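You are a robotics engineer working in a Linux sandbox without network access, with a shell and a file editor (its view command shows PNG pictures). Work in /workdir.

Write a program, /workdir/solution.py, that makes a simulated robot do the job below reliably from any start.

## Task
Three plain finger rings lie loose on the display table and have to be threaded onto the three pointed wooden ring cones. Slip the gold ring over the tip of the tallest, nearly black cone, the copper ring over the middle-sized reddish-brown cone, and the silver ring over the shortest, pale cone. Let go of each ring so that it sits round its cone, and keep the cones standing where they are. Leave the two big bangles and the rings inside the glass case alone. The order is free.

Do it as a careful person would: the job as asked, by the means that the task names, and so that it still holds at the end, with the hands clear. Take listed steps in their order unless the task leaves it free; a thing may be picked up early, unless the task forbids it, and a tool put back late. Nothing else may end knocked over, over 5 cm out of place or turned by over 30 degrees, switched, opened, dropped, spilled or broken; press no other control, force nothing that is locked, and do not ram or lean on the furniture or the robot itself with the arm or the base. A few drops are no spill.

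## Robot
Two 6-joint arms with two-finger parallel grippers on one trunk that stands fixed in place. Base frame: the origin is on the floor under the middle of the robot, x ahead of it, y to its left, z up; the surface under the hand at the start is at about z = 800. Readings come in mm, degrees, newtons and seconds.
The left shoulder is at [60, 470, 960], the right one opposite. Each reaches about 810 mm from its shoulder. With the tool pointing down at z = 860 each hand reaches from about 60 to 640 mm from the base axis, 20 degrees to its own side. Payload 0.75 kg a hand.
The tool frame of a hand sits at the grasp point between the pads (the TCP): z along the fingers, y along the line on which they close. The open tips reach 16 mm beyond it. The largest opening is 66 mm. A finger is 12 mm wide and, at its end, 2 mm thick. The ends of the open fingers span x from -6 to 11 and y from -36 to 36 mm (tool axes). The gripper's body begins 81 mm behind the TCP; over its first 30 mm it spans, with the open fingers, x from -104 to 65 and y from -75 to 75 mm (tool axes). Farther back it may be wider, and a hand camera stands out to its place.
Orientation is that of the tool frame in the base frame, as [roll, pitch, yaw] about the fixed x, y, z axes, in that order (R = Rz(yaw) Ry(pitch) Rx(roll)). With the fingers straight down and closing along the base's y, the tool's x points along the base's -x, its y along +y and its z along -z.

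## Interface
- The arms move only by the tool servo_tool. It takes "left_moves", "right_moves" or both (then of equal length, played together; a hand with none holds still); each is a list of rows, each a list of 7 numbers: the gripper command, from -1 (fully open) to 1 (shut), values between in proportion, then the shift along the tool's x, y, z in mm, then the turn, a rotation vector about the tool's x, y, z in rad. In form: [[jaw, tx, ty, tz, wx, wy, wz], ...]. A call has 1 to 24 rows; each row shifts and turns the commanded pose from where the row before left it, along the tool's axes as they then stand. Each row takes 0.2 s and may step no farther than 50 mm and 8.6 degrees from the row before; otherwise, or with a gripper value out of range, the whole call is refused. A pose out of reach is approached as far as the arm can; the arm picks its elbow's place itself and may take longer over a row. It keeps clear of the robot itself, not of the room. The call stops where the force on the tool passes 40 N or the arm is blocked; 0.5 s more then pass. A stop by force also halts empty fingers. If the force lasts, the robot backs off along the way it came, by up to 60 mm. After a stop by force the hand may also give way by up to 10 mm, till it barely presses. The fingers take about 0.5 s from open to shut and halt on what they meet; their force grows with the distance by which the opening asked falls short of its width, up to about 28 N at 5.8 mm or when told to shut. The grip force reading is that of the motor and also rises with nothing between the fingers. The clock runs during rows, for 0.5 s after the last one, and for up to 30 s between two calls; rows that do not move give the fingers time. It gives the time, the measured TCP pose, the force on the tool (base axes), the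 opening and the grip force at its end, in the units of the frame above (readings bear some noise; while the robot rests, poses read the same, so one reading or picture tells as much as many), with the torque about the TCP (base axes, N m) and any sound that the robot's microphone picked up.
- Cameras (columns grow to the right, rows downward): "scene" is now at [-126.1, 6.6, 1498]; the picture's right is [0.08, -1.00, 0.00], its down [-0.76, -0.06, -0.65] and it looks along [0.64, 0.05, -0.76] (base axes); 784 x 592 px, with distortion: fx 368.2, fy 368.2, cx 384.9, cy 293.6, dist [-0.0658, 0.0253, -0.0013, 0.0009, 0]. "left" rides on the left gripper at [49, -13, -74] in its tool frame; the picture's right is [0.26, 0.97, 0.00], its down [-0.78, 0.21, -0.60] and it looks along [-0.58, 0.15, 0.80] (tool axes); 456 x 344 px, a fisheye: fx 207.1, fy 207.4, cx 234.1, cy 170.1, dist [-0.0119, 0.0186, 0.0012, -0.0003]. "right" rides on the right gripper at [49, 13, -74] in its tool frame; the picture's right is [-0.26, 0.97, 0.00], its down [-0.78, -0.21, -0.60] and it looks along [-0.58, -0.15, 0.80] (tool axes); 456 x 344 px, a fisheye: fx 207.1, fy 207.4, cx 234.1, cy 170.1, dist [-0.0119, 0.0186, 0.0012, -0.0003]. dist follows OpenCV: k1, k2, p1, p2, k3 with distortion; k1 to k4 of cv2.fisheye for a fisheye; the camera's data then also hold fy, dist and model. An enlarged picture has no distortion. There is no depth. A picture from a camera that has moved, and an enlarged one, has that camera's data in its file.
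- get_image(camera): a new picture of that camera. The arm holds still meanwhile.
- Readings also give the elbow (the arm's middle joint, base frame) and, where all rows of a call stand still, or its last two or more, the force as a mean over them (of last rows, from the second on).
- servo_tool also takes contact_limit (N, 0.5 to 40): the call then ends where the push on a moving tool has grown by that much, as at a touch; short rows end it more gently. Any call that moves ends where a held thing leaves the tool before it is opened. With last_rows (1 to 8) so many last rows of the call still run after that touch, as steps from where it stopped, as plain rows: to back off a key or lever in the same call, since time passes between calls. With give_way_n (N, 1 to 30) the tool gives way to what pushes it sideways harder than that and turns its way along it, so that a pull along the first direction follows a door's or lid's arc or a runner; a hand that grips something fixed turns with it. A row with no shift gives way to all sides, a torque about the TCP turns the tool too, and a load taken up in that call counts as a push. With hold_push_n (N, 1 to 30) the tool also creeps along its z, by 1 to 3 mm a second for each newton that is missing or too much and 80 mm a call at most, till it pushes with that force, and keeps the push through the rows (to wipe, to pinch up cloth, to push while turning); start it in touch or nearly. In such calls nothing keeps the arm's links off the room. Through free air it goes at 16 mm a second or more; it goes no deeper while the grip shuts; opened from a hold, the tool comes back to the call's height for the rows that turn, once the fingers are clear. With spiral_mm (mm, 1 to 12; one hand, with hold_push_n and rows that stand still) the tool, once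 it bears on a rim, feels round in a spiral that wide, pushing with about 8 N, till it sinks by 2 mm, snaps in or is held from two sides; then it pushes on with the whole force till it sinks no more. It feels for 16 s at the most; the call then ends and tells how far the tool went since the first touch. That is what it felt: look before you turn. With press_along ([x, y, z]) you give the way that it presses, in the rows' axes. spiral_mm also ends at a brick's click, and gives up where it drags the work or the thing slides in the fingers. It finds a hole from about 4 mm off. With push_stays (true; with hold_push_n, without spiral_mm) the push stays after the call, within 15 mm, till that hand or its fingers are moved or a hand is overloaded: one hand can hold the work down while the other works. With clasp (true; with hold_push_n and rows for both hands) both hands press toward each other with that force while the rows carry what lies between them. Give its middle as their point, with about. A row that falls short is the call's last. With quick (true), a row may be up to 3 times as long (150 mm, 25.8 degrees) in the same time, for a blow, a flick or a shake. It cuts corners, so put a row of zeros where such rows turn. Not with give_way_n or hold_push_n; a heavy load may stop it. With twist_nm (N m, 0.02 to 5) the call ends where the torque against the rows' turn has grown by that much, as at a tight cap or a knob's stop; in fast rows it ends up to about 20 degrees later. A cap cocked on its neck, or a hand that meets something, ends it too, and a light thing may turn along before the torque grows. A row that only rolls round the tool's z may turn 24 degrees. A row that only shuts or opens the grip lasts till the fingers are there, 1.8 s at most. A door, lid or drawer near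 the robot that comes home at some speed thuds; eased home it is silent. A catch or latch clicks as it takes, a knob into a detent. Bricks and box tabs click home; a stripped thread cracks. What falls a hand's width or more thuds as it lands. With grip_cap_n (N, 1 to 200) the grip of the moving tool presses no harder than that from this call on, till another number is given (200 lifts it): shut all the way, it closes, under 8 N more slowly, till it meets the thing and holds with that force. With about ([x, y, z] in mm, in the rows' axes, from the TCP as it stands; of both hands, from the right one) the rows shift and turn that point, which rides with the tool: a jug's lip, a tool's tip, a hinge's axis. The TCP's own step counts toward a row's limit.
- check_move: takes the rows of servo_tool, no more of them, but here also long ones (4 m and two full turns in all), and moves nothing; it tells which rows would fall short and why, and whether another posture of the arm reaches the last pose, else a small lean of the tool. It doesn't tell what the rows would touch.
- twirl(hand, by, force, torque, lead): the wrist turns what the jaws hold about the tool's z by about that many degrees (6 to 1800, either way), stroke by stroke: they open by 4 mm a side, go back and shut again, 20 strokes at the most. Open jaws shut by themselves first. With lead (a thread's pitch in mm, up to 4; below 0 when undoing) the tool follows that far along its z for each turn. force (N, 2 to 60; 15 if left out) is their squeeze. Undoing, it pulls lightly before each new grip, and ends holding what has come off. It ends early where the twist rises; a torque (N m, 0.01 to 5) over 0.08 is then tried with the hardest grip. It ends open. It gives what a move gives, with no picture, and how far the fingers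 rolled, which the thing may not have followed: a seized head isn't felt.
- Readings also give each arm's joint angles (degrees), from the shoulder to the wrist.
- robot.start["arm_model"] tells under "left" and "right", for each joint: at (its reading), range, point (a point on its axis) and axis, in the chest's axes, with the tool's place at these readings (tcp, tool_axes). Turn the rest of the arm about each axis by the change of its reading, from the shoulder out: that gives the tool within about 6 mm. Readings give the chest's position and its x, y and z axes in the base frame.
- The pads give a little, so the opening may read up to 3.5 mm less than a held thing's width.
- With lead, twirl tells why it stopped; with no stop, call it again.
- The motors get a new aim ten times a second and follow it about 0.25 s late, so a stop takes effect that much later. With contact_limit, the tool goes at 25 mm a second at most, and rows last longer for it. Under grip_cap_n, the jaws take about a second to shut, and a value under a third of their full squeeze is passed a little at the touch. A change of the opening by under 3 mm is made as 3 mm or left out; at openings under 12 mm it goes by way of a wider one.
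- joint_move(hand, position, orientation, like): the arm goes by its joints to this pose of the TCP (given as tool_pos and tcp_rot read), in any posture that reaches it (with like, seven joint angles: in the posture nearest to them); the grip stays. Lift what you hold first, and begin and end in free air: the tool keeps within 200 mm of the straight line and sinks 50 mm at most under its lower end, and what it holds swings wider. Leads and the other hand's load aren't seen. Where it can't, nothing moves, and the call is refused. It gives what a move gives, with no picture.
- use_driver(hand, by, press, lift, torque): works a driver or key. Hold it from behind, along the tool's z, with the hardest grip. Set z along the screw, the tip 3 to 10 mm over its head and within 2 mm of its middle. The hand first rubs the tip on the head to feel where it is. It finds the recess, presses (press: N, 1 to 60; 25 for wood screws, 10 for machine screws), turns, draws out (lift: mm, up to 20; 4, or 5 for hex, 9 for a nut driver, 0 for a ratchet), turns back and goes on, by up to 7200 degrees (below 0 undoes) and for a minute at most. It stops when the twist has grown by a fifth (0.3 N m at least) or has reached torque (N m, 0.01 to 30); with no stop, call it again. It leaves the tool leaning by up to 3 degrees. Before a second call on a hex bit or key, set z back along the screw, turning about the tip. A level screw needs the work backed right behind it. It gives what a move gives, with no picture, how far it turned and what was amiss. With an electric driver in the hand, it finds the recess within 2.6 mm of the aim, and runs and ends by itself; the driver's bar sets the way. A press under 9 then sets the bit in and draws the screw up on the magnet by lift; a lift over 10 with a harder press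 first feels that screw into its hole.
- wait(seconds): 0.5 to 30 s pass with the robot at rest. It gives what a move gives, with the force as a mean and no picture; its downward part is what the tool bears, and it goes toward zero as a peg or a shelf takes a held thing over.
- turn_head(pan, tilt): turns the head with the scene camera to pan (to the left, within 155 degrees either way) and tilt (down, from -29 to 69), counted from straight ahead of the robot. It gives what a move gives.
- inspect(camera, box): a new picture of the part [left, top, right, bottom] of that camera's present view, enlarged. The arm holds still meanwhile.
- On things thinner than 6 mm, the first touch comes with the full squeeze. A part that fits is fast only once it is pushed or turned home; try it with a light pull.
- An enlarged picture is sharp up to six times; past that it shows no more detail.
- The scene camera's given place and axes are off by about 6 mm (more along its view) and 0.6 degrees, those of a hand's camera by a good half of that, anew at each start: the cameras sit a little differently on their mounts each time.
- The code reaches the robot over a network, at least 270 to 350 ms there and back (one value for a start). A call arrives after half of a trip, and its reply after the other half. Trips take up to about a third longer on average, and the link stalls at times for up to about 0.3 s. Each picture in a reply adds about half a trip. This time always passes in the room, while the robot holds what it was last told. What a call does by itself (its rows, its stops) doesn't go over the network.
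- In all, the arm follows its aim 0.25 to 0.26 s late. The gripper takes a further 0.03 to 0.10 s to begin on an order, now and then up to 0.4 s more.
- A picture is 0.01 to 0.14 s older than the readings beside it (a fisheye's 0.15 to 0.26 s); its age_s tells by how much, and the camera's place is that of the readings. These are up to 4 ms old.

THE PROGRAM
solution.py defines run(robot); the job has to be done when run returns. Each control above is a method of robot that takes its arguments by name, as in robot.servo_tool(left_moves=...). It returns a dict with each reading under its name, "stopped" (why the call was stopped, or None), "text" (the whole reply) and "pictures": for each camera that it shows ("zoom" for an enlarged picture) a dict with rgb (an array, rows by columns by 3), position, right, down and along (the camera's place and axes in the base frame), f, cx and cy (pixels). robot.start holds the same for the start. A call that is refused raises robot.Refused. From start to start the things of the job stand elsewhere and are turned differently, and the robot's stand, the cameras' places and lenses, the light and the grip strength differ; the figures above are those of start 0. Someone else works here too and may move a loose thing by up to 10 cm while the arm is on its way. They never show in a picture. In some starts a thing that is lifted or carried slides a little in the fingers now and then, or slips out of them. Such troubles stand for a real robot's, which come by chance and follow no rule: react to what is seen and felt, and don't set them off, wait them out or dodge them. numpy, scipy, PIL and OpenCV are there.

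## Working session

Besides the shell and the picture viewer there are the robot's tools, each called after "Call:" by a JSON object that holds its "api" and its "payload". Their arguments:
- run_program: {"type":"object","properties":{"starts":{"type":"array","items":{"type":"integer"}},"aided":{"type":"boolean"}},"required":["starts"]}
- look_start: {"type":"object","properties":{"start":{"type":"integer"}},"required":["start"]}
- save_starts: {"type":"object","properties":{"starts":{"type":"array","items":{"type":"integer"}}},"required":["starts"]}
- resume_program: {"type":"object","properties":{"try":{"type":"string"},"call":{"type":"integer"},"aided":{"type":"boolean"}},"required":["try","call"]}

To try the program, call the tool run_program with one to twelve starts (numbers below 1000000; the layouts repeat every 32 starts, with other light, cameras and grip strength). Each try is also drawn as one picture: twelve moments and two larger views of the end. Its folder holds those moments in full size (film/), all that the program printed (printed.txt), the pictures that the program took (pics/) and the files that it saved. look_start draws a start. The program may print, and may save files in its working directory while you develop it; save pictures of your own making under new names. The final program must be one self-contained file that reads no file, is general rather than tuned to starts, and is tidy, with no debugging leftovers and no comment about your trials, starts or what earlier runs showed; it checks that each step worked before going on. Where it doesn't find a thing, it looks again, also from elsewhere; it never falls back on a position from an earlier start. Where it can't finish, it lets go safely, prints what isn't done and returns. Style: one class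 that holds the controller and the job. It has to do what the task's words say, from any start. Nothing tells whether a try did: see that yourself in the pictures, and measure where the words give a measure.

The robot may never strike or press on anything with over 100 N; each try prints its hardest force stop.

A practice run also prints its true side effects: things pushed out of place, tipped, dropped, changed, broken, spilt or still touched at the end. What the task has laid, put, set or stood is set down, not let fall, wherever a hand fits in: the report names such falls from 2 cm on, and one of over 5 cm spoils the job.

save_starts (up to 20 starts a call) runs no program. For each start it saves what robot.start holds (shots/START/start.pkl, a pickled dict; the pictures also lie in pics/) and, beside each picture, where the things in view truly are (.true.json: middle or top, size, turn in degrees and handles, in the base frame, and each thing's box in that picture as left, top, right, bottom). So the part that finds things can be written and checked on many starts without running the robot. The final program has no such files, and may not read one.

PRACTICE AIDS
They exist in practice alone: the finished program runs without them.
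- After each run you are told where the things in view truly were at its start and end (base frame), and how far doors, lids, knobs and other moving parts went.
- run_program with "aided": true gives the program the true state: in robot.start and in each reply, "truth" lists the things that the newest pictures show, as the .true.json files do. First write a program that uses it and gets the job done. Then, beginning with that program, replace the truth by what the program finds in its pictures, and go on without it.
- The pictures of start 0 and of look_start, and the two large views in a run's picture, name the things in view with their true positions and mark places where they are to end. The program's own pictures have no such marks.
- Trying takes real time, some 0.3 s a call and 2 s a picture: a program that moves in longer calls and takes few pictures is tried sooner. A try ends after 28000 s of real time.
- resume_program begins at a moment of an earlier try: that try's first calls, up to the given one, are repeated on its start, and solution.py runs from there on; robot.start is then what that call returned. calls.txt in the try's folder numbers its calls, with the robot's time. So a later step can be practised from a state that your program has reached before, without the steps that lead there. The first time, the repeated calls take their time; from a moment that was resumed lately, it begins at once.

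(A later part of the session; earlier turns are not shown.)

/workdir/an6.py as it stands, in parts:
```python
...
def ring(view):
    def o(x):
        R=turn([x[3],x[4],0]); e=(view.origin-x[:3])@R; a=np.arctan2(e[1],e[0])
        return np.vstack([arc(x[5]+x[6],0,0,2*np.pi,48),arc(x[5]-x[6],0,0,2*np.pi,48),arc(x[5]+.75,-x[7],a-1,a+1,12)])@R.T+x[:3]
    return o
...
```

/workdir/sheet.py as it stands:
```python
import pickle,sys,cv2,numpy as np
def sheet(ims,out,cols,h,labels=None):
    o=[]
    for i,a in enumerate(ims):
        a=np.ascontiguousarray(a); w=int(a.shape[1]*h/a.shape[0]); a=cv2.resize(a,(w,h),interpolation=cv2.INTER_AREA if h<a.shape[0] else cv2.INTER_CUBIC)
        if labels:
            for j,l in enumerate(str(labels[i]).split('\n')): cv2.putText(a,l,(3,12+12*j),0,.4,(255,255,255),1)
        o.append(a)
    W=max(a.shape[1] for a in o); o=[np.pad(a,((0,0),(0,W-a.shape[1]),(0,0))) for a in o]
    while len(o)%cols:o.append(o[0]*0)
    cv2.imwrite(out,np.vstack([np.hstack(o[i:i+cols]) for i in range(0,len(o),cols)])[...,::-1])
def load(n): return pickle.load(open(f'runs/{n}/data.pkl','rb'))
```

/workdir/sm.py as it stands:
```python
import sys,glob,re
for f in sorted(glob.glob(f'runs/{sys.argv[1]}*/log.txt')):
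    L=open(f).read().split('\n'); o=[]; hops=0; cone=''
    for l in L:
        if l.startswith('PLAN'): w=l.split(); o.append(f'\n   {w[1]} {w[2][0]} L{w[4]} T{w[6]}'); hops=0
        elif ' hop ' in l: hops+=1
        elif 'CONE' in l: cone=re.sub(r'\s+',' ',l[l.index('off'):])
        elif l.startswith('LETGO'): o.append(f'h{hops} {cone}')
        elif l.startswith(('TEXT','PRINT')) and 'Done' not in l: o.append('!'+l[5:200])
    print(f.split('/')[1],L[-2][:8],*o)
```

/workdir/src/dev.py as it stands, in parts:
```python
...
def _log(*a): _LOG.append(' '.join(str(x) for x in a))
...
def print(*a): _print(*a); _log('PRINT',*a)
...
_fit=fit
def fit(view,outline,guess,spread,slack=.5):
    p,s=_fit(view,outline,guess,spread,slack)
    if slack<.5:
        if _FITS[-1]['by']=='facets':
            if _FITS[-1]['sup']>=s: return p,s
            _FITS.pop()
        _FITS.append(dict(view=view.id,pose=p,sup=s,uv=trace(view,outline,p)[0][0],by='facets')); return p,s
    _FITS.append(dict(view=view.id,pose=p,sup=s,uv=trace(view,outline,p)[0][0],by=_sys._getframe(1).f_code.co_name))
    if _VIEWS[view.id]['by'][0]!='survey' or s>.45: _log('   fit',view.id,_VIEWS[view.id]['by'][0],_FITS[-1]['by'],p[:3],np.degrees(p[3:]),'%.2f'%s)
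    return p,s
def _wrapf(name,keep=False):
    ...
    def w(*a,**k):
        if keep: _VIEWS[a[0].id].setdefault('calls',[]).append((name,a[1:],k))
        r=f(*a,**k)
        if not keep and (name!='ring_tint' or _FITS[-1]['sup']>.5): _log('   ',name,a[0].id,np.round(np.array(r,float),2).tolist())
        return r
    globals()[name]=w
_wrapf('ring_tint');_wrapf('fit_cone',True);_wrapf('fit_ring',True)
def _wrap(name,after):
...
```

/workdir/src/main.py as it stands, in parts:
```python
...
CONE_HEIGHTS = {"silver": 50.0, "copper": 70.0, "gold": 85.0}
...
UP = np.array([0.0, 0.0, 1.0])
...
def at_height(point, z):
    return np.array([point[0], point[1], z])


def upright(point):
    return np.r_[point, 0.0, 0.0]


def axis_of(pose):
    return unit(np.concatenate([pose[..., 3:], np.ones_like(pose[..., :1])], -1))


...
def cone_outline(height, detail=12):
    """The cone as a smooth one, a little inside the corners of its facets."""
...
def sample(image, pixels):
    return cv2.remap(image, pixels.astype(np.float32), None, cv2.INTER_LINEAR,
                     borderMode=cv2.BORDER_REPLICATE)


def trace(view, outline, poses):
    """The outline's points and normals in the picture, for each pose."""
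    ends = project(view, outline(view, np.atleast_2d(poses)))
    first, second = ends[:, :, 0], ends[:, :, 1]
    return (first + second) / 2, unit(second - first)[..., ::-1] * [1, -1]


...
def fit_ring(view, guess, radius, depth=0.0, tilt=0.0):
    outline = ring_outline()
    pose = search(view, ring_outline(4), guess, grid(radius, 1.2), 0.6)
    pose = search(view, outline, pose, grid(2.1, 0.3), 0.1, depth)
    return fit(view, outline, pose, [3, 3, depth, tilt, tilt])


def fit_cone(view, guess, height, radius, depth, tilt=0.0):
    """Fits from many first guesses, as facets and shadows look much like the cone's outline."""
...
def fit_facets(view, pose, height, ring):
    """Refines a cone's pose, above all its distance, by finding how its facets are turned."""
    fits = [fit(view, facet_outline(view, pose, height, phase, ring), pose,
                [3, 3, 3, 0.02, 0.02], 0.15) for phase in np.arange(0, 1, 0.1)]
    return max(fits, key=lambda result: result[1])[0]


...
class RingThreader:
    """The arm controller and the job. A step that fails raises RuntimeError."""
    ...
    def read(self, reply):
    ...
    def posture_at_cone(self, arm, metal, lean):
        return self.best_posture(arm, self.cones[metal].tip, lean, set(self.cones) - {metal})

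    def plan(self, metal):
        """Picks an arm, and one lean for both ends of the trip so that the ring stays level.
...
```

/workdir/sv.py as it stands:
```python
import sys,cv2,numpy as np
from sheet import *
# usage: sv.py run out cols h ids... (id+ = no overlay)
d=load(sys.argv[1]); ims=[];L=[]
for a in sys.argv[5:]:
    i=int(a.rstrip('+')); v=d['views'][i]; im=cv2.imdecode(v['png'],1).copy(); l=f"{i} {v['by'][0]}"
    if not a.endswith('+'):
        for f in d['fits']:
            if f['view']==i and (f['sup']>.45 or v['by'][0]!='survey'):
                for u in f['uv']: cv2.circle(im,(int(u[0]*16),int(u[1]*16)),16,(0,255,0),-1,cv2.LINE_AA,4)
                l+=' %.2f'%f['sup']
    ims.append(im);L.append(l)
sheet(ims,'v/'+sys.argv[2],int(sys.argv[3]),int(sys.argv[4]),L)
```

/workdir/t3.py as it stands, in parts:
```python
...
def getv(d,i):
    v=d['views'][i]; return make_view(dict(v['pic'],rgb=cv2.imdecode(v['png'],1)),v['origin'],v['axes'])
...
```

```bash
cd /workdir; python sm.py 018 | cut -c1-230; grep -v "survey\|spot_\|ring_tint\|wears" runs/018_start8/log.txt | grep -B14 -A1 "cone is not" | cut -c1-170
```

```text
018_start10 cpu 59.2 
   silver r L5 T-10 h2 off [-0.9 -0.3 -0.4] held [ 1.2 -0. -2.7] [0.4 0.2] 
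   copper r L0 T10 ! Trouble: the ring is not where it was seen. 
   gold l L0 T0 h2 off [ 0.3 -0.3 -0.2] held [ 1.6 0.2 -2.1] [-0.3 -0.1] 
   copper r L5 T30 h3 off [ 0.8 -0.7 -0.2] held [ 0. -0. -5.6] [ 0.6 -0.5]
018_start11 cpu 62.2 
   silver r L0 T-0 h3 off [-0.1 0.4 -0.4] held [-0.7 -0. -2.7] [0.1 0.1] 
   copper r L0 T0 h3 off [-0.9 -0.5 -0. ] held [-1.3 -0.1 -5.3] [0.1 0.3] 
   gold l L0 T0 ! Trouble: the ring is not where it was seen. 
   gold r L20 T-10 h5 off [ 0.3 0.6 -0. ] held [ 1.5 0. -3. ] [-0. 0.4]
018_start12 cpu 52.2 
   silver r L0 T0 h3 off [ 0.5 -0.5 -0.3] held [ 1.5 -0.1 -4.5] [0.4 0.1] 
   copper r L5 T0 h3 off [ 0.1 0.1 -0.3] held [ 0.9 -0.1 -3.4] [0.4 0.7] 
   gold l L15 T20 h2 off [-0.3 0.2 0.4] held [2.6 0.2 0.4] [ 0.6 -0.4]
018_start18 cpu 60.0 
   silver r L0 T-20 h2 off [ 0.5 -0.5 -0.1] held [ 0.8 -0.1 -2.7] [ 0.2 -0.1] 
   copper l L30 T20 h6 off [-0.9 0.5 -0.7] held [ 2.5 0.2 -3.1] [0.8 0.6] 
   gold l L0 T0 h6 off [0.1 0.1 0.2] held [ 1.7 0.3 -11.1] [ 0.3 -0.2]
018_start22 cpu 51.2 
   silver r L10 T-0 h2 off [-0.7 0.1 0.4] held [ 1.3 -0.1 -1.6] [ 0.4 -0.4] 
   copper l L15 T0 h4 off [0.3 1.1 0. ] held [ 0.3 0.1 -7.6] [-0.1 -0.4] 
   gold l L0 T-20 h2 off [ 0.5 -0.6 -0.3] held [ 1. 0.1 -2.5] [ 0.3 -0.1]
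018_start6 cpu 57.2 
   silver r L0 T0 ! Trouble: the ring is not where it was seen. 
   copper r L0 T0 h2 off [ 0.2 0.4 -0.4] held [ 0.3 -0.2 -2.6] [-0.4 -0.2] 
   gold r L15 T0 h2 off [-0.2 -0.1 0.1] held [ 2.4 -0.1 -1.6] [0.1 0.7] 
   silver r L0 T-0 h3 off [ 0.9 0.1 -0.6] held [ 0.1 -0.2 -3.7] [-0. 0.]
018_start7 cpu 65.1 
   silver r L0 T50 ! Trouble: SVD did not converge. 
   copper r L0 T0 ! Trouble: the ring is not where it was seen. 
   gold l L10 T-30 h2 off [-0.6 0.1 -0.1] held [ 1.5 0.1 -2.7] [ 0.1 -0.1] 
   silver r L0 T30 h2 off [ 0.7 -0.2 -0.3] held [-0. -0.1 -2.2] [0.3 0.2] 
   copper r L0 T0 h2 off [-0.3 0.1 0.1] held [ 0.9 -0.2 -1.6] [1.8 1.4]
018_start8 cpu 55.8 
   silver r L0 T0 h2 off [ 0.1 -0.8 -0.5] held [-0.3 -0.1 -2.3] [ 0.2 -0. ] 
   copper r L0 T0 ! Trouble: the cone is not where it was seen. h3 off [ 0.8 -0.3 -0.5] held [ 0.6 -0.1 0.2] [0.1 0.6] 
   gold r L10 T-40 h2 off [ 0.4 -0.8 0.4] held [ 1.5 -0.1 -1.9] [0.2 1.1]
   fit 37 sight_cone fit_cone [329.  -55.1 797.8] [-1.4  2.4] 0.32
   fit 37 sight_cone fit_cone [329.  -55.  797.4] [-1.4  2.5] 0.35
   fit 37 sight_cone fit_cone [328.9 -54.7 796.3] [0.4 0.3] 0.56
   fit 37 sight_cone fit_cone [329.  -54.9 796.6] [0.3 0.4] 0.54
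   fit 37 sight_cone fit_cone [328.4 -57.7 795.8] [ 0.5 -2.2] 0.35
   fit 37 sight_cone fit_cone [328.4 -57.8 795.7] [ 0.4 -2.2] 0.31
   fit 37 sight_cone fit_cone [325.9 -53.3 796.7] [ 2.8 -1. ] 0.28
   fit 37 sight_cone fit_cone [325.9 -53.2 796.6] [ 2.8 -1. ] 0.30
   fit 37 sight_cone fit_cone [328.5 -57.  800.4] [-2.8 -1.4] 0.23
   fit 37 sight_cone fit_cone [329.  -55.  797.8] [-2.8 -2.3] 0.42
   fit 37 sight_cone fit_cone [331.8 -56.1 796.8] [-2.1  1.3] 0.27
   fit 37 sight_cone fit_cone [331.6 -56.2 797.8] [-2.1  1. ] 0.25
   fit 37 sight_cone fit_cone [329.1 -57.8 798.1] [-0.1  2.2] 0.32
   fit 37 sight_cone fit_cone [329.2 -55.7 798.3] [-0.1  0.4] 0.47
PRINT Trouble: the cone is not where it was seen.
  155.0 glide reach r [328.3 -55.1 925. ] err [ 0.6  0.1 -7.7] F [  0.  -2. -10.] w 20.4
```

```bash
cd /workdir && python - <<'E'
s=open('src/dev.py').read()
s=s.replace("""    p,s=_fit(view,outline,guess,spread,slack)
""","""    p,s=_fit(view,outline,guess,spread,slack)
    if _sys._getframe(1).f_code.co_name=='fit_cone' or _sys._getframe(2).f_code.co_name=='fit_cone': return p,s
""")
s=s.replace("""if _VIEWS[view.id]['by'][0]!='survey' or s>.45: _log""","""if _VIEWS[view.id]['by'][0] not in('survey','sweep') or s>.45: _log""")
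s=s.replace("""        r=f(*a,**k)
        if not keep""","""        r=f(*a,**k)
        if name=='fit_cone':
            _FITS.append(dict(view=a[0].id,pose=r[0],sup=r[1],uv=trace(a[0],cone_outline(a[2]),r[0])[0][0],by='fit_cone'))
            if r[1]>.45 or _VIEWS[a[0].id]['by'][0] not in('survey','sweep'): _log('   fit',a[0].id,_VIEWS[a[0].id]['by'][0],'fit_cone',a[2],r[0][:3],np.degrees(r[0][3:]),'%.2f'%r[1])
        if not keep""")
open('src/dev.py','w').write(s)
E
grep "CONE\|hop\|PRINT" runs/018_start8/log.txt | sed -n 8,30p | cut -c1-150; python sv.py 018_start8 a.png 3 500 35+ 36+ 37+; grep "fit 37" runs/018_start8/log.txt | awk '{print $NF}' | sort | tail -3;  grep "CONE\|hop\|PRINT\|opening" runs/018_start18/log.txt | sed -n 10,50p | cut -c1-150
```

```text
   CONE 34 [331.9 -57.  799. ] [-1.4  0.6] 0.52 off [-5.3 -0.5 49.2] held [ 0.6 -0.1 -1.7] [-0.5  1.3]
   CONE 35 [328.8 -55.1 798.7] [ 0.1 -0.3] 0.52 off [ 1.1 -0.6 16.5] held [ 0.5 -0.1 -1.7] [ 0.3 -0.2]
   CONE 36 [329.  -55.5 798.3] [0.1 0.1] 0.47 off [ 1.2 -0.4 10.5] held [ 0.5 -0.1 -1.6] [0.1 0. ]
  150.8 hop thread r [329.1 -54.8 875.2] err [-0.7 -0.3  0.7] F [4. 8. 5.] w 20.4
PRINT Trouble: the cone is not where it was seen.
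   CONE 47 [329.6 -55.7 799.5] [-0.3 -0.1] 0.51 off [-3.9 -1.9 46.2] held [ 0.6 -0.2  0.4] [-0.7  0.9]
   CONE 48 [328.8 -55.5 798.6] [0.2 0. ] 0.50 off [-0.1  0.2 14.6] held [ 0.6 -0.1  0.4] [0.7 0.2]
  196.0 hop thread r [329.  -54.9 877.5] err [ 0.7 -0.   0.7] F [5. 7. 4.] w 19.7
   CONE 49 [328.5 -55.3 798.4] [ 0.1 -0.1] 0.56 off [ 1.1 -0.2  4.5] held [ 0.6 -0.1  0.3] [ 0.1 -0.6]
  200.7 hop thread r [328.6 -54.8 872.2] err [ 0.9 -0.3  0.6] F [ 6. 10.  5.] w 19.7
   CONE 50 [328.7 -55.5 798.1] [0.1 0.1] 0.49 off [ 0.8 -0.3 -0.5] held [ 0.6 -0.1  0.2] [0.1 0.6]
   CONE 65 [313.1   5.  796. ] [-0.4  0.9] 0.88 off [-1.4  0.6 38.5] held [ 1.5 -0.2 -0.9] [-0.3  0.5]
   CONE 66 [312.    7.2 796.3] [-0.1 -0.2] 0.96 off [ 1.2  0.1 11.2] held [ 1.5 -0.1 -1.1] [-0.1  0.3]
  279.4 hop thread r [312.4   8.5 889. ] err [ 1.  -0.1  1.1] F [ 7. 12.  4.] w 19.7
   CONE 67 [311.1   7.1 796.7] [0.1 0. ] 0.93 off [ 1.4 -0.3  4.3] held [ 1.5 -0.1 -1.2] [0.2 0.2]
  284.2 hop thread r [312.    8.8 884.3] err [1.1 0.4 1. ] F [ 7. 16.  6.] w 19.7
   CONE 68 [311.4   7.2 796.5] [0.3 0.6] 0.89 off [ 0.4 -0.8  0.4] held [ 1.5 -0.1 -1.9] [0.2 1.1]
PRINT Done: the silver ring is on its cone.
PRINT Done: the copper ring is on its cone.
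PRINT Done: the gold ring is on its cone.
0.57
0.58
0.93
  opening 0 19.7 14.2 [481.2 -37.6 809.8]
   CONE 36 [406.3  74.8 804.9] [-0.2  0.2] 0.65 off [ 1.   2.3 48.4] held [2.5 0.5 1.6] [-2.5  0.3]
   CONE 37 [406.2  74.  803.6] [0.2 0.1] 0.68 off [-2.3  0.8 18.2] held [ 3.3  0.3 -0.1] [1.7 0.5]
   CONE 38 [405.5  74.6 803.7] [0.2 0. ] 0.67 off [ 1.8  0.2 11.3] held [ 3.3  0.3 -0.1] [ 0. -0.]
  177.5 hop thread l [408.2  73.1 883.7] err [0.5 0.1 0.7] F [  7. -10.   2.] w 20.4
   CONE 39 [405.6  74.2 803.2] [ 1.3 -0.5] 0.69 off [-1.   1.1  4.8] held [ 3.4  0.2 -0.3] [-0.2  1. ]
  182.4 hop thread l [409.8  72.1 878.1] err [ 1.  -0.1  1.4] F [  7. -11.   3.] w 20.4
   CONE 40 [406.7  73.5 803.8] [-1.3  0.3] 0.65 off [ 3.4 -0.7 -0.9] held [ 3.1  0.3 -0.1] [0.2 2.3]
  187.1 hop thread l [407.4  72.7 884. ] err [-0.4 -0.   1.2] F [  5. -10.   2.] w 20.4
   CONE 41 [407.4  73.5 803.4] [-0.4  0.1] 0.72 off [-2.5  0.6  5.3] held [ 3.2  0.2 -0.3] [ 1.2 -0.7]
  191.8 hop thread l [409.5  72.1 883.3] err [-0.1  0.1  0.2] F [  6. -10.   3.] w 20.4
   CONE 42 [406.8  73.7 804.1] [-1.5  0.6] 0.74 off [ 1.8 -0.7  3.1] held [ 3.2  0.2 -0.2] [1.4 0.3]
  196.4 hop thread l [407.6  72.9 879. ] err [-1.   1.3 -1.2] F [  8. -12.   3.] w 20.2
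   CONE 43 [404.4  74.4 803.8] [ 0.3 -0. ] 0.67 off [-1.2  1.5 -0.9] held [ 3.1  0.2 -2. ] [-0.3  3.3]
  201.3 hop thread l [407.8  72.7 877.2] err [-0.7  0.  -0.4] F [  8. -13.   2.] w 20.2
   CONE 44 [404.1  74.3 803.8] [ 0.5 -0.1] 0.75 off [-0.9  0.5 -0.7] held [ 2.5  0.2 -3.1] [0.8 0.6]
  opening 36.0 36.0 0.1 [407.  74. 875.]
  opening 0 19.9 13.2 [302.8  72.6 802.4]
   CONE 60 [452.3 145.8 796.6] [-0.5 -0.3] 0.84 off [-2.7 -7.2 38.5] held [ 0.5  0.1 -1.2] [ 0.6 -0.5]
   CONE 61 [450.7 145.4 798.1] [-0.1  0.1] 0.84 off [ 1.3 -1.4 12.2] held [ 0.4  0.2 -1.1] [0.2 0.6]
  283.8 hop thread l [450.8 145.2 890.6] err [0.6 0.6 0.7] F [ 12. -10.   3.] w 20.4
   CONE 62 [450.5 145.5 798.3] [ 0.1 -0.1] 0.85 off [0.5 0.7 4.1] held [ 0.4  0.2 -1.2] [0.5 0.8]
  288.6 hop thread l [450.9 145.  885.7] err [-0.4 -0.7 -0.9] F [ 14. -13.   7.] w 20.4
   CONE 63 [450.8 144.9 798.1] [0.  0.1] 0.82 off [-1.   0.2  0.5] held [ 0.9  0.1 -3.8] [ 0.4 -0.3]
  293.4 hop thread l [451.6 144.1 882.8] err [-0.3  0.1  1.3] F [ 12. -11.   7.] w 20.4
   CONE 64 [450.9 145.  798.2] [ 0.4 -0.2] 0.89 off [-1.1  0.6  0.6] held [ 1.1  0.1 -4.8] [ 1.  -0.6]
  298.2 hop thread l [452.4 143.6 881.9] err [-0.5  0.2 -0.2] F [ 13. -12.   6.] w 20.4
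   CONE 65 [450.9 144.9 798. ] [0. 0.] 0.82 off [0.  0.  0.6] held [ 1.2  0.1 -6.8] [ 0.4 -0.2]
  302.9 hop thread l [451.9 143.8 879.7] err [-0.6 -0.   0.8] F [ 14. -13.   5.] w 20.4
   CONE 66 [450.9 145.1 798.1] [ 0.6 -0.2] 0.82 off [-1.7  0.4  0.5] held [ 1.4  0.  -8.3] [ 0.9 -0.7]
  307.7 hop thread l [453.  143.4 878.4] err [-0.6 -0.3 -0.8] F [ 14. -13.   4.] w 19.7
   CONE 67 [451.1 145.  798.4] [-0.1  0. ] 0.80 off [0.1 0.1 0.2] held [  1.7   0.3 -11.1] [ 0.3 -0.2]
  opening 36.0 35.8 0.1 [452.4 143.1 877.6]
PRINT Done: the silver ring is on its cone.
PRINT Done: the copper ring is on its cone.
PRINT Done: the gold ring is on its cone.
```

View /workdir/v/a.png

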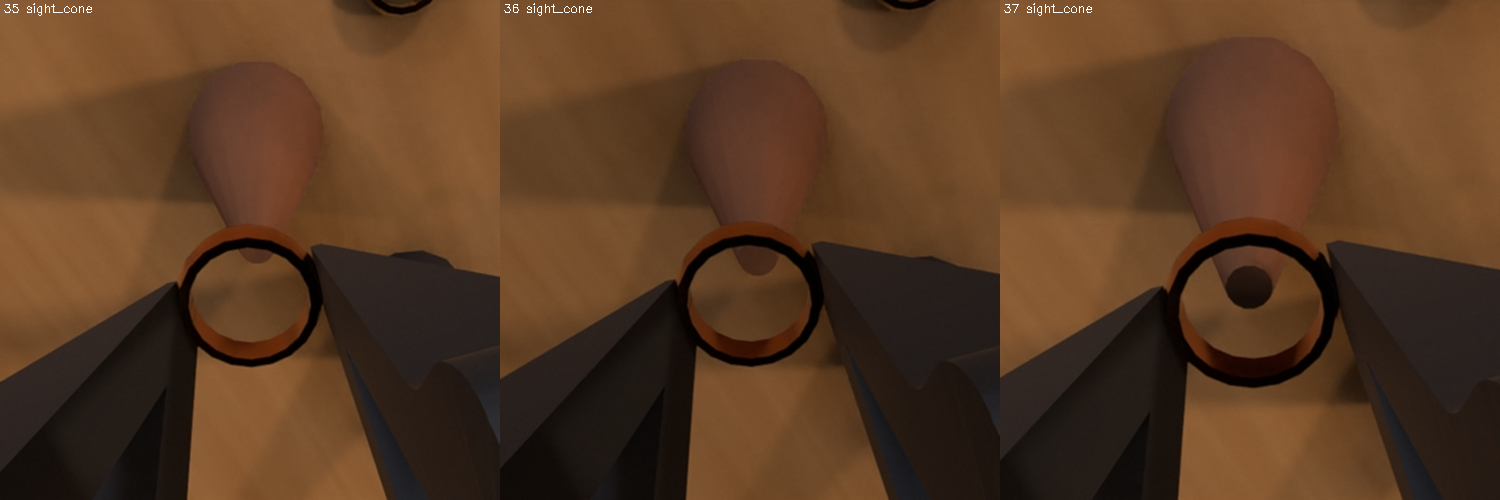

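```bash
cd /workdir && sed -i "s/if f\['view'\]==i and (/if f['view']==i and f['by']!='<listcomp>' and not (f['by']=='fit_cone' and sys.argv[1][:3]=='018') and (/" sv.py && python sv.py 018_start18 a.png 3 500 38 39 42 44 44+ 67
```

```text
(no output)
```

View /workdir/v/a.png

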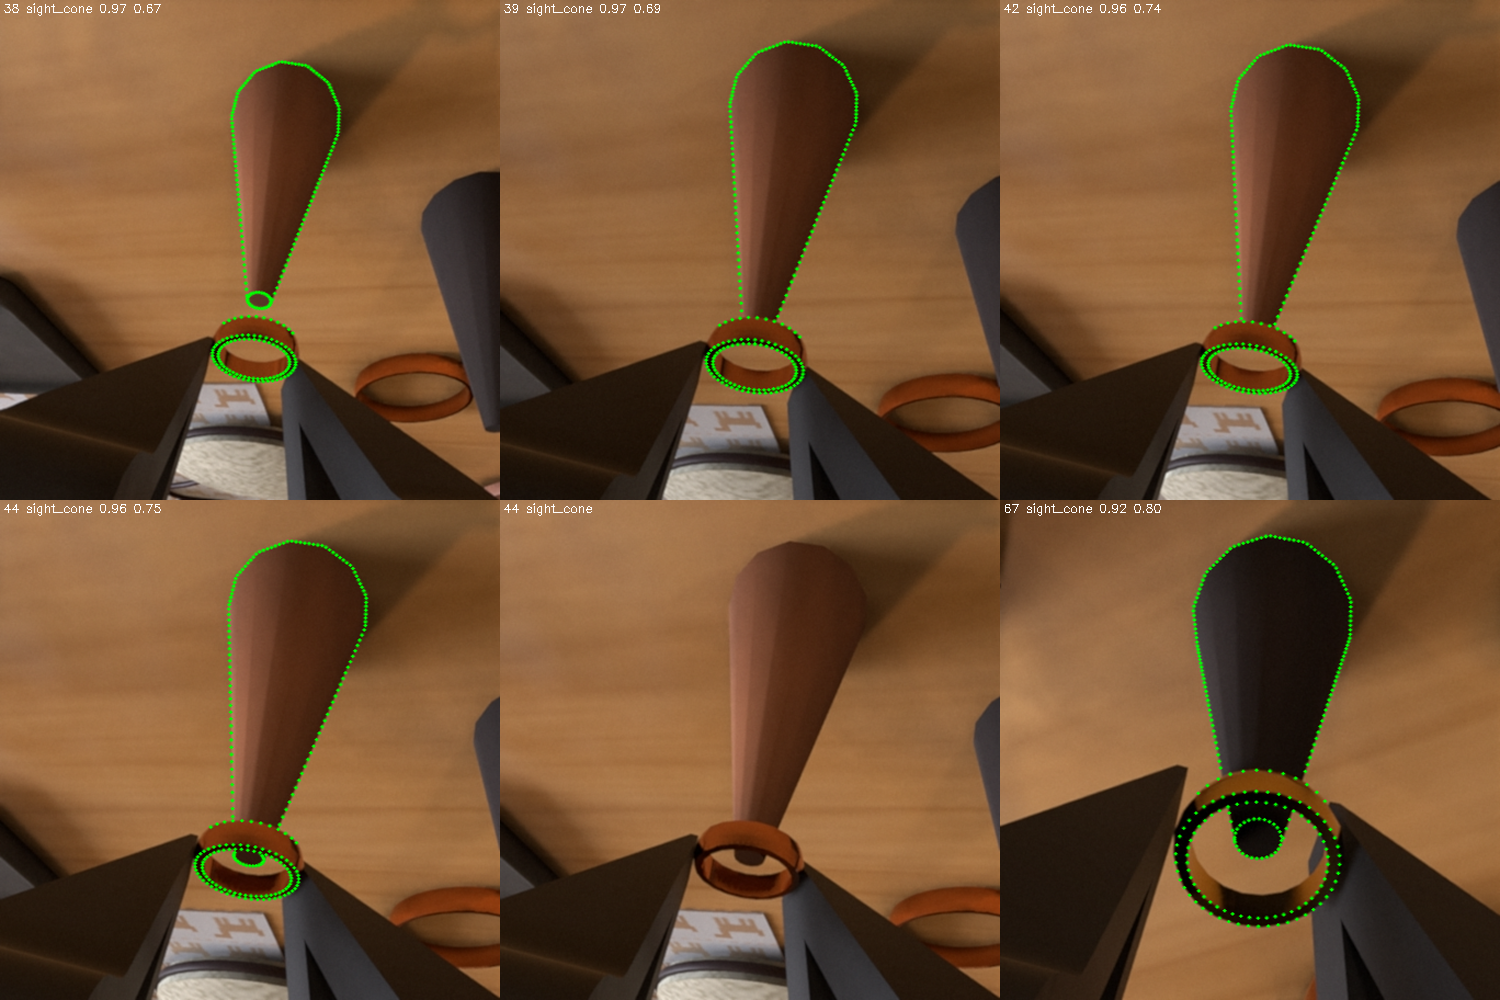

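```bash
cd /workdir && head -c 700 shots/0/pics/*scene*.true.json; echo; cat > t9.py <<'E'
from t3 import *
import pickle,json,glob
def setup(k):
    st=pickle.load(open(f'shots/{k}/start.pkl','rb')); T=RingThreader(SimpleNamespace(start=st))
    th=[]
    for f in glob.glob(f'shots/{k}/pics/*.true.json'):
        j=json.load(open(f)); th+=j if isinstance(j,list) else j['things']
    return T,th
if __name__=='__main__':
    T,th=setup(0); print([t for t in th if 'cone' in str(t) or 'plain' in str(t)][:6])
E
python t9.py | cut -c1-1500; head -30 lay.py
```

```text
{"time_s": 0.0, "things": [{"name": "plain ring", "centre": [277.0, 258.0, 802.0], "size": [21.0, 20.0, 5.0], "yaw": 36.0, "tilt": 0, "foot_top_z": [800.0, 805.0], "box": [282, 347, 291, 356]}, {"name": "ring cone", "centre": [253.0, 373.0, 842.0], "size": [34.0, 34.0, 85.0], "yaw": 170.0, "tilt": 0, "foot_top_z": [800.0, 885.0], "box": [218, 335, 241, 364]}, {"name": "plain ring", "centre": [374.0, 73.0, 802.0], "size": [21.0, 20.0, 5.0], "yaw": -41.0, "tilt": 0, "foot_top_z": [800.0, 805.0], "box": [370, 317, 379, 325]}, {"name": "ring cone", "centre": [395.0, 165.0, 835.0], "size": [34.0, 34.0, 70.0], "yaw": 64.0, "tilt": 0, "foot_top_z": [800.0, 870.0], "box": [330, 293, 344, 318]}, {"na
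[{'name': 'plain ring', 'centre': [277.0, 258.0, 802.0], 'size': [21.0, 20.0, 5.0], 'yaw': 36.0, 'tilt': 0, 'foot_top_z': [800.0, 805.0], 'box': [282, 347, 291, 356]}, {'name': 'ring cone', 'centre': [253.0, 373.0, 842.0], 'size': [34.0, 34.0, 85.0], 'yaw': 170.0, 'tilt': 0, 'foot_top_z': [800.0, 885.0], 'box': [218, 335, 241, 364]}, {'name': 'plain ring', 'centre': [374.0, 73.0, 802.0], 'size': [21.0, 20.0, 5.0], 'yaw': -41.0, 'tilt': 0, 'foot_top_z': [800.0, 805.0], 'box': [370, 317, 379, 325]}, {'name': 'ring cone', 'centre': [395.0, 165.0, 835.0], 'size': [34.0, 34.0, 70.0], 'yaw': 64.0, 'tilt': 0, 'foot_top_z': [800.0, 870.0], 'box': [330, 293, 344, 318]}, {'name': 'plain ring', 'centre': [354.0, -44.0, 802.0], 'size': [21.0, 20.0, 5.0], 'yaw': 49.0, 'tilt': 0, 'foot_top_z': [800.0, 805.0], 'box': [420, 327, 429, 335]}, {'name': 'ring cone', 'centre': [448.0, 36.0, 825.0], 'size': [34.0, 34.0, 50.0], 'yaw': 47.0, 'tilt': 0, 'foot_top_z': [800.0, 850.0], 'box': [385, 284, 399, 304]}]
import json,pickle,glob,numpy as np
for i in range(32):
    s=pickle.load(open(f'shots/{i}/start.pkl','rb'))
    T={}
    for c in ['scene','left','right']:
        for t in json.load(open(f'shots/{i}/pics/000_{c}.true.json'))['things']:
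            T[(t['name'],tuple(t['centre']))]=t
    print(i,s['left_tool_pos'],s['right_tool_pos'],s['chest position'],s['head pan, tilt'],s['pictures']['scene']['position'], s['pictures']['scene']['f'],s['pictures']['left']['f'],s['pictures']['left']['rgb'].shape)
    print('   R',[(t['centre'],t['size']) for t in T.values() if t['name']=='plain ring'])
    print('   C',[(t['centre'],t['size']) for t in T.values() if t['name']=='ring cone'])
    print('   O',[(t['name'],t['centre'][:2]) for t in T.values() if t['name'] not in('ring cone','plain ring')])
```

```bash
cd /workdir && cat > t10.py <<'E'
from t9 import *
from collections import Counter
from multiprocessing import Pool
def world(k):
    T,th=setup(k); seen={}
    for t in th: seen.setdefault((t['name'],tuple(t.get('centre',()))),t)
    R=[t for t in seen.values() if t['name']=='plain ring']; C=[t for t in seen.values() if t['name']=='ring cone']
    if len(R)<3 or len(C)<3: return None
    R.sort(key=lambda t:t['centre'][1])
    for m,r in zip(CONE_HEIGHTS,R): T.rings[m]=SimpleNamespace(place=at_height(r['centre'],805.),clutter=[])
    for c in C:
        m=[m for m,h in CONE_HEIGHTS.items() if h==c['size'][2]][0]; p=at_height(c['centre'],800.); T.cones[m]=SimpleNamespace(place=p,tip=p+UP*c['size'][2])
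    return T
def job(k):
    T=world(k); out=[]
    if T is None: return out
    rng=np.random.default_rng(k)
    for m in CONE_HEIGHTS:
        p0=T.rings[m].place
        least=min(l for a in T.arms for l in list(range(0,41,5))+[99] if l==99 or T.posture_at_cone(a,m,np.radians(l))[1] is not None)
        for n in range(5):
            a=rng.uniform(0,6.28); T.rings[m].place=p0+(n>0)*rng.uniform(50,100)*np.array([np.cos(a),np.sin(a),0])
            dmin=min(np.linalg.norm(T.rings[m].place-c.place) for c in T.cones.values())
            if dmin<35: continue
            try:
                arm,lean,axes=T.plan(m); r=(round(np.degrees(lean)),T.posture_at_cone(arm,m,lean)[1] is None)
            except RuntimeError: r=('none',k,m,T.rings[m].place.round().tolist(),round(dmin))
            out.append((n>0,r,least))
    return out
if __name__=='__main__':
    with Pool(2) as P: R=sum(P.map(job,range(32)),[])
    for mv in(False,True): print(Counter(r[1] for r in R if r[0]==mv))
    print(Counter(r[2] for r in R if not r[0]))
E
time OMP_NUM_THREADS=1 python t10.py
```

```text
Counter({(0, False): 56, (5, False): 11, (15, False): 11, (10, False): 7, (20, False): 5, (30, False): 3, (25, False): 2, (40, False): 1})Traceback (most recent call last):
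  File "/workdir/t10.py", line 32, in <module>
    for mv in(False,True): print(Counter(r[1] for r in R if r[0]==mv))
                                 ~~~~~~~^^^^^^^^^^^^^^^^^^^^^^^^^^^^^
    self.update(iterable, **kwds)
    ~~~~~~~~~~~^^^^^^^^^^^^^^^^^^
    _count_elements(self, iterable)
    ~~~~~~~~~~~~~~~^^^^^^^^^^^^^^^^
TypeError: unhashable type: 'list'

real	0m47.209s
user	1m27.040s
sys	0m0.193s
```

```bash
cd /workdir && cat > t11.py <<'E'
from t3 import *
import main,glob
from multiprocessing import Pool
cv2.setNumThreads(1)
D={r.split('/')[1]:load(r.split('/')[1]) for r in sorted(glob.glob('runs/01[78]*'))}
def boost(v,k,s):
    t=np.log(v.rgb+20); m=t.mean(2,keepdims=True); c=t-m
    if s: c=cv2.GaussianBlur(c,(0,0),s)
    t=m+k*c
    dy,dx=np.gradient(t,axis=(0,1))
    e=np.dstack([(dx * dx - dy * dy).sum(2), (2 * dx * dy).sum(2),(dx * dx + dy * dy).sum(2)])
    return SimpleNamespace(**dict(vars(v),edges=e,tones=t))
def nearest_edges(view, points, normals, reach):
    offsets = np.arange(-reach - 1, reach + 1.01, 0.5)
    tones = sample(view.tones, points[:, None] + offsets[:, None] * normals[:, None])
    slope = np.linalg.norm(tones[:, 2:] - tones[:, :-2], axis=2)
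    peaks = (slope[:, 1:-1] > slope[:, :-2]) & (slope[:, 1:-1] >= slope[:, 2:])
    contrast = peaks * slope[:, 1:-1]
    best = np.argmax(contrast * np.exp(-(offsets[2:-2] / reach) ** 2), axis=1)
    rows = np.arange(len(best))
    before, top, after = (slope[rows, best + k] for k in range(3))
    shift = 0.25 * (before - after) / np.minimum(before - 2 * top + after, -1e-6)
    offset = offsets[best + 2] + np.clip(shift, -0.25, 0.25)
    return points + offset[:, None] * normals, np.clip(contrast[rows, best] / 0.03 - 0.5, 0, 1)
main.nearest_edges=nearest_edges
V=[(1,0),(2,0),(2,1),(3,1),(3,1.5)]
def job(a):
    run,i=a; d=D[run]; v0=getv(d,i); c=[c for c in d['views'][i]['calls'] if c[0]=='fit_cone'][0][1]; h=c[1]
    F=[f for f in d['fits'] if f['view']==i]; ring=max([f for f in F if f['by']=='fit_ring'],key=lambda f:f['sup'])['pose']; old=F[-1]['pose']
    out=[]; tip=lambda p:p[:3]+axis_of(p)*h
    for k,s in V:
        v=boost(v0,k,s); p,s1=fit_cone(v,c[0],h,c[2],min(c[2],10),.045); q=fit_facets(v,p,h,ring)
        s2=fit_cone(v,c[0]+upright(at_height(v.axes[0],0)*(c[2]+25)),h,c[2],min(c[2],10),.045)[1]
        r,s3=fit_ring(v,ring,2,3,.05)
        out.append([s1,s2,s3,np.linalg.norm(r[:3]-ring[:3]),*tip(q)])
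    return run,i,h,c[2],np.array(out)
jobs=[(r,i) for r,d in D.items() for i,v in enumerate(d['views']) if v['by'][0]=='sight_cone' and any(c[0]=='fit_cone' for c in v.get('calls',[]))]
with Pool(2) as P: R=P.map(job,jobs)
import pickle; pickle.dump(R,open('/tmp/R.pkl','wb'))
for j,vv in enumerate(V):
  for h in(50,70,85):
    A=np.array([r[4][j] for r in R if r[2]==h]); dev=[]
    for run in D:
        T=np.array([r[4][j,4:] for r in R if r[2]==h and r[0]==run and r[3]<20])
        if len(T)>1: dev+=list(np.linalg.norm(T-T.mean(0),axis=1))
    print(vv,h,'true',np.percentile(A[:,0],[0,10,50]),'false',np.percentile(A[:,1],[50,100]),'ring',np.percentile(A[:,2],[0,50]),'%.2f'%A[:,3].max(),'scatter',np.percentile(dev,[50,90,100]))
E
time OMP_NUM_THREADS=1 OPENBLAS_NUM_THREADS=1 python t11.py
```

```text
(1, 0) 50 true [0.67 0.76 0.81] false [0.23 0.67] ring [0.49 0.83] 4.83 scatter [0.24 0.42 0.94]
(1, 0) 70 true [0.6  0.66 0.79] false [0.15 0.79] ring [0.56 0.81] 1.28 scatter [0.39 1.21 2.81]
(1, 0) 85 true [0.84 0.88 0.91] false [0.12 0.39] ring [0.61 0.85] 1.79 scatter [0.3  0.82 2.2 ]
(2, 0) 50 true [0.7  0.76 0.83] false [0.25 0.7 ] ring [0.47 0.8 ] 0.91 scatter [0.25 0.48 0.93]
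(2, 0) 70 true [0.72 0.8  0.86] false [0.15 0.79] ring [0.54 0.75] 2.48 scatter [0.42 0.99 2.54]
(2, 0) 85 true [0.83 0.89 0.92] false [0.13 0.41] ring [0.56 0.83] 1.86 scatter [0.33 0.86 1.14]
(2, 1) 50 true [0.64 0.76 0.82] false [0.23 0.68] ring [0.49 0.81] 1.02 scatter [0.25 0.48 0.93]
(2, 1) 70 true [0.69 0.77 0.85] false [0.14 0.79] ring [0.56 0.81] 1.32 scatter [0.44 1.13 2.81]
(2, 1) 85 true [0.84 0.89 0.91] false [0.12 0.4 ] ring [0.6  0.84] 1.76 scatter [0.31 0.69 1.17]
(3, 1) 50 true [0.7  0.76 0.83] false [0.25 0.69] ring [0.46 0.79] 1.16 scatter [0.25 0.46 0.94]
(3, 1) 70 true [0.74 0.8  0.88] false [0.15 0.79] ring [0.53 0.74] 2.13 scatter [0.41 0.88 2.32]
(3, 1) 85 true [0.83 0.89 0.92] false [0.13 0.43] ring [0.56 0.83] 1.74 scatter [0.32 0.83 1.01]
(3, 1.5) 50 true [0.71 0.76 0.83] false [0.23 0.69] ring [0.48 0.81] 0.99 scatter [0.26 0.48 0.96]
(3, 1.5) 70 true [0.7  0.8  0.87] false [0.14 0.79] ring [0.55 0.8 ] 1.55 scatter [0.4  1.15 2.5 ]
(3, 1.5) 85 true [0.83 0.88 0.91] false [0.12 0.42] ring [0.6  0.85] 1.69 scatter [0.31 0.67 1.01]
real	6m32.519s
user	12m21.151s
sys	0m12.711s
```

```bash
cd /workdir && sed -i 's/T.rings\[m\].place.round().tolist()/tuple(T.rings[m].place[:2].round().tolist())/' t10.py && OMP_NUM_THREADS=1 python t10.py; python - <<'E'
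s=open('t11.py').read()
s=s.replace("""    tones = sample(view.tones, points[:, None] + offsets[:, None] * normals[:, None])
    slope = np.linalg.norm(tones[:, 2:] - tones[:, :-2], axis=2)
""","""    colours = sample(view.rgb, points[:, None] + offsets[:, None] * normals[:, None]) + 20
    colours /= colours.mean(1,keepdims=True)
    m=colours.mean(2,keepdims=True); tones=m+view.k*(colours-m)
    slope = np.linalg.norm(tones[:, 2:] - tones[:, :-2], axis=2)
""").replace("contrast = peaks * slope[:, 1:-1]","contrast = peaks * slope[:, 1:-1]/m[:,2:-2,0]").replace("tones=t))","k=k))").replace("V=[(1,0),(2,0),(2,1),(3,1),(3,1.5)]","V=[(1,0),(2,0),(3,0)]")
s=s.replace("""        s2=fit_cone(v,c[0]+upright(at_height(v.axes[0],0)*(c[2]+25)),h,c[2],min(c[2],10),.045)[1]""","""        s2=fit_cone(v,c[0]+upright(at_height(v.axes[0],0)*(c[2]+40)),h,c[2],min(c[2],10),.045)[1]""")
open('t11.py','w').write(s)
E
OMP_NUM_THREADS=1 OPENBLAS_NUM_THREADS=1 python t11.py
```

```text
Counter({(0, False): 56, (5, False): 11, (15, False): 11, (10, False): 7, (20, False): 5, (30, False): 3, (25, False): 2, (40, False): 1})
Counter({(0, False): 201, (5, False): 39, (15, False): 33, (10, False): 28, (20, False): 27, (25, False): 21, (30, False): 8, (35, False): 4, (40, False): 1, ('none', 12, 'gold', (396.0, 65.0), 41): 1})
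Counter({0: 87, 10: 4, 5: 2, 15: 2, 20: 1})
(1, 0) 50 true [0.66 0.77 0.82] false [0.14 0.36] ring [0.89 0.94] 0.26 scatter [0.21 0.43 0.96]
(1, 0) 70 true [0.59 0.67 0.79] false [0.12 0.79] ring [0.75 0.95] 0.16 scatter [0.44 1.04 2.71]
(1, 0) 85 true [0.86 0.87 0.91] false [0.09 0.4 ] ring [0.8  0.94] 0.22 scatter [0.27 0.62 0.79]
(2, 0) 50 true [0.71 0.79 0.84] false [0.19 0.4 ] ring [0.89 0.95] 0.18 scatter [0.24 0.43 0.96]
(2, 0) 70 true [0.73 0.8  0.86] false [0.13 0.79] ring [0.69 0.95] 0.24 scatter [0.4  0.97 2.  ]
(2, 0) 85 true [0.85 0.88 0.91] false [0.1  0.39] ring [0.75 0.94] 0.39 scatter [0.27 0.67 1.76]
(3, 0) 50 true [0.73 0.79 0.85] false [0.22 0.45] ring [0.89 0.95] 0.14 scatter [0.23 0.49 0.97]
(3, 0) 70 true [0.72 0.84 0.89] false [0.15 0.78] ring [0.6  0.95] 0.29 scatter [0.42 0.87 2.51]
(3, 0) 85 true [0.86 0.88 0.92] false [0.13 0.44] ring [0.69 0.94] 0.56 scatter [0.27 0.63 0.81]
```

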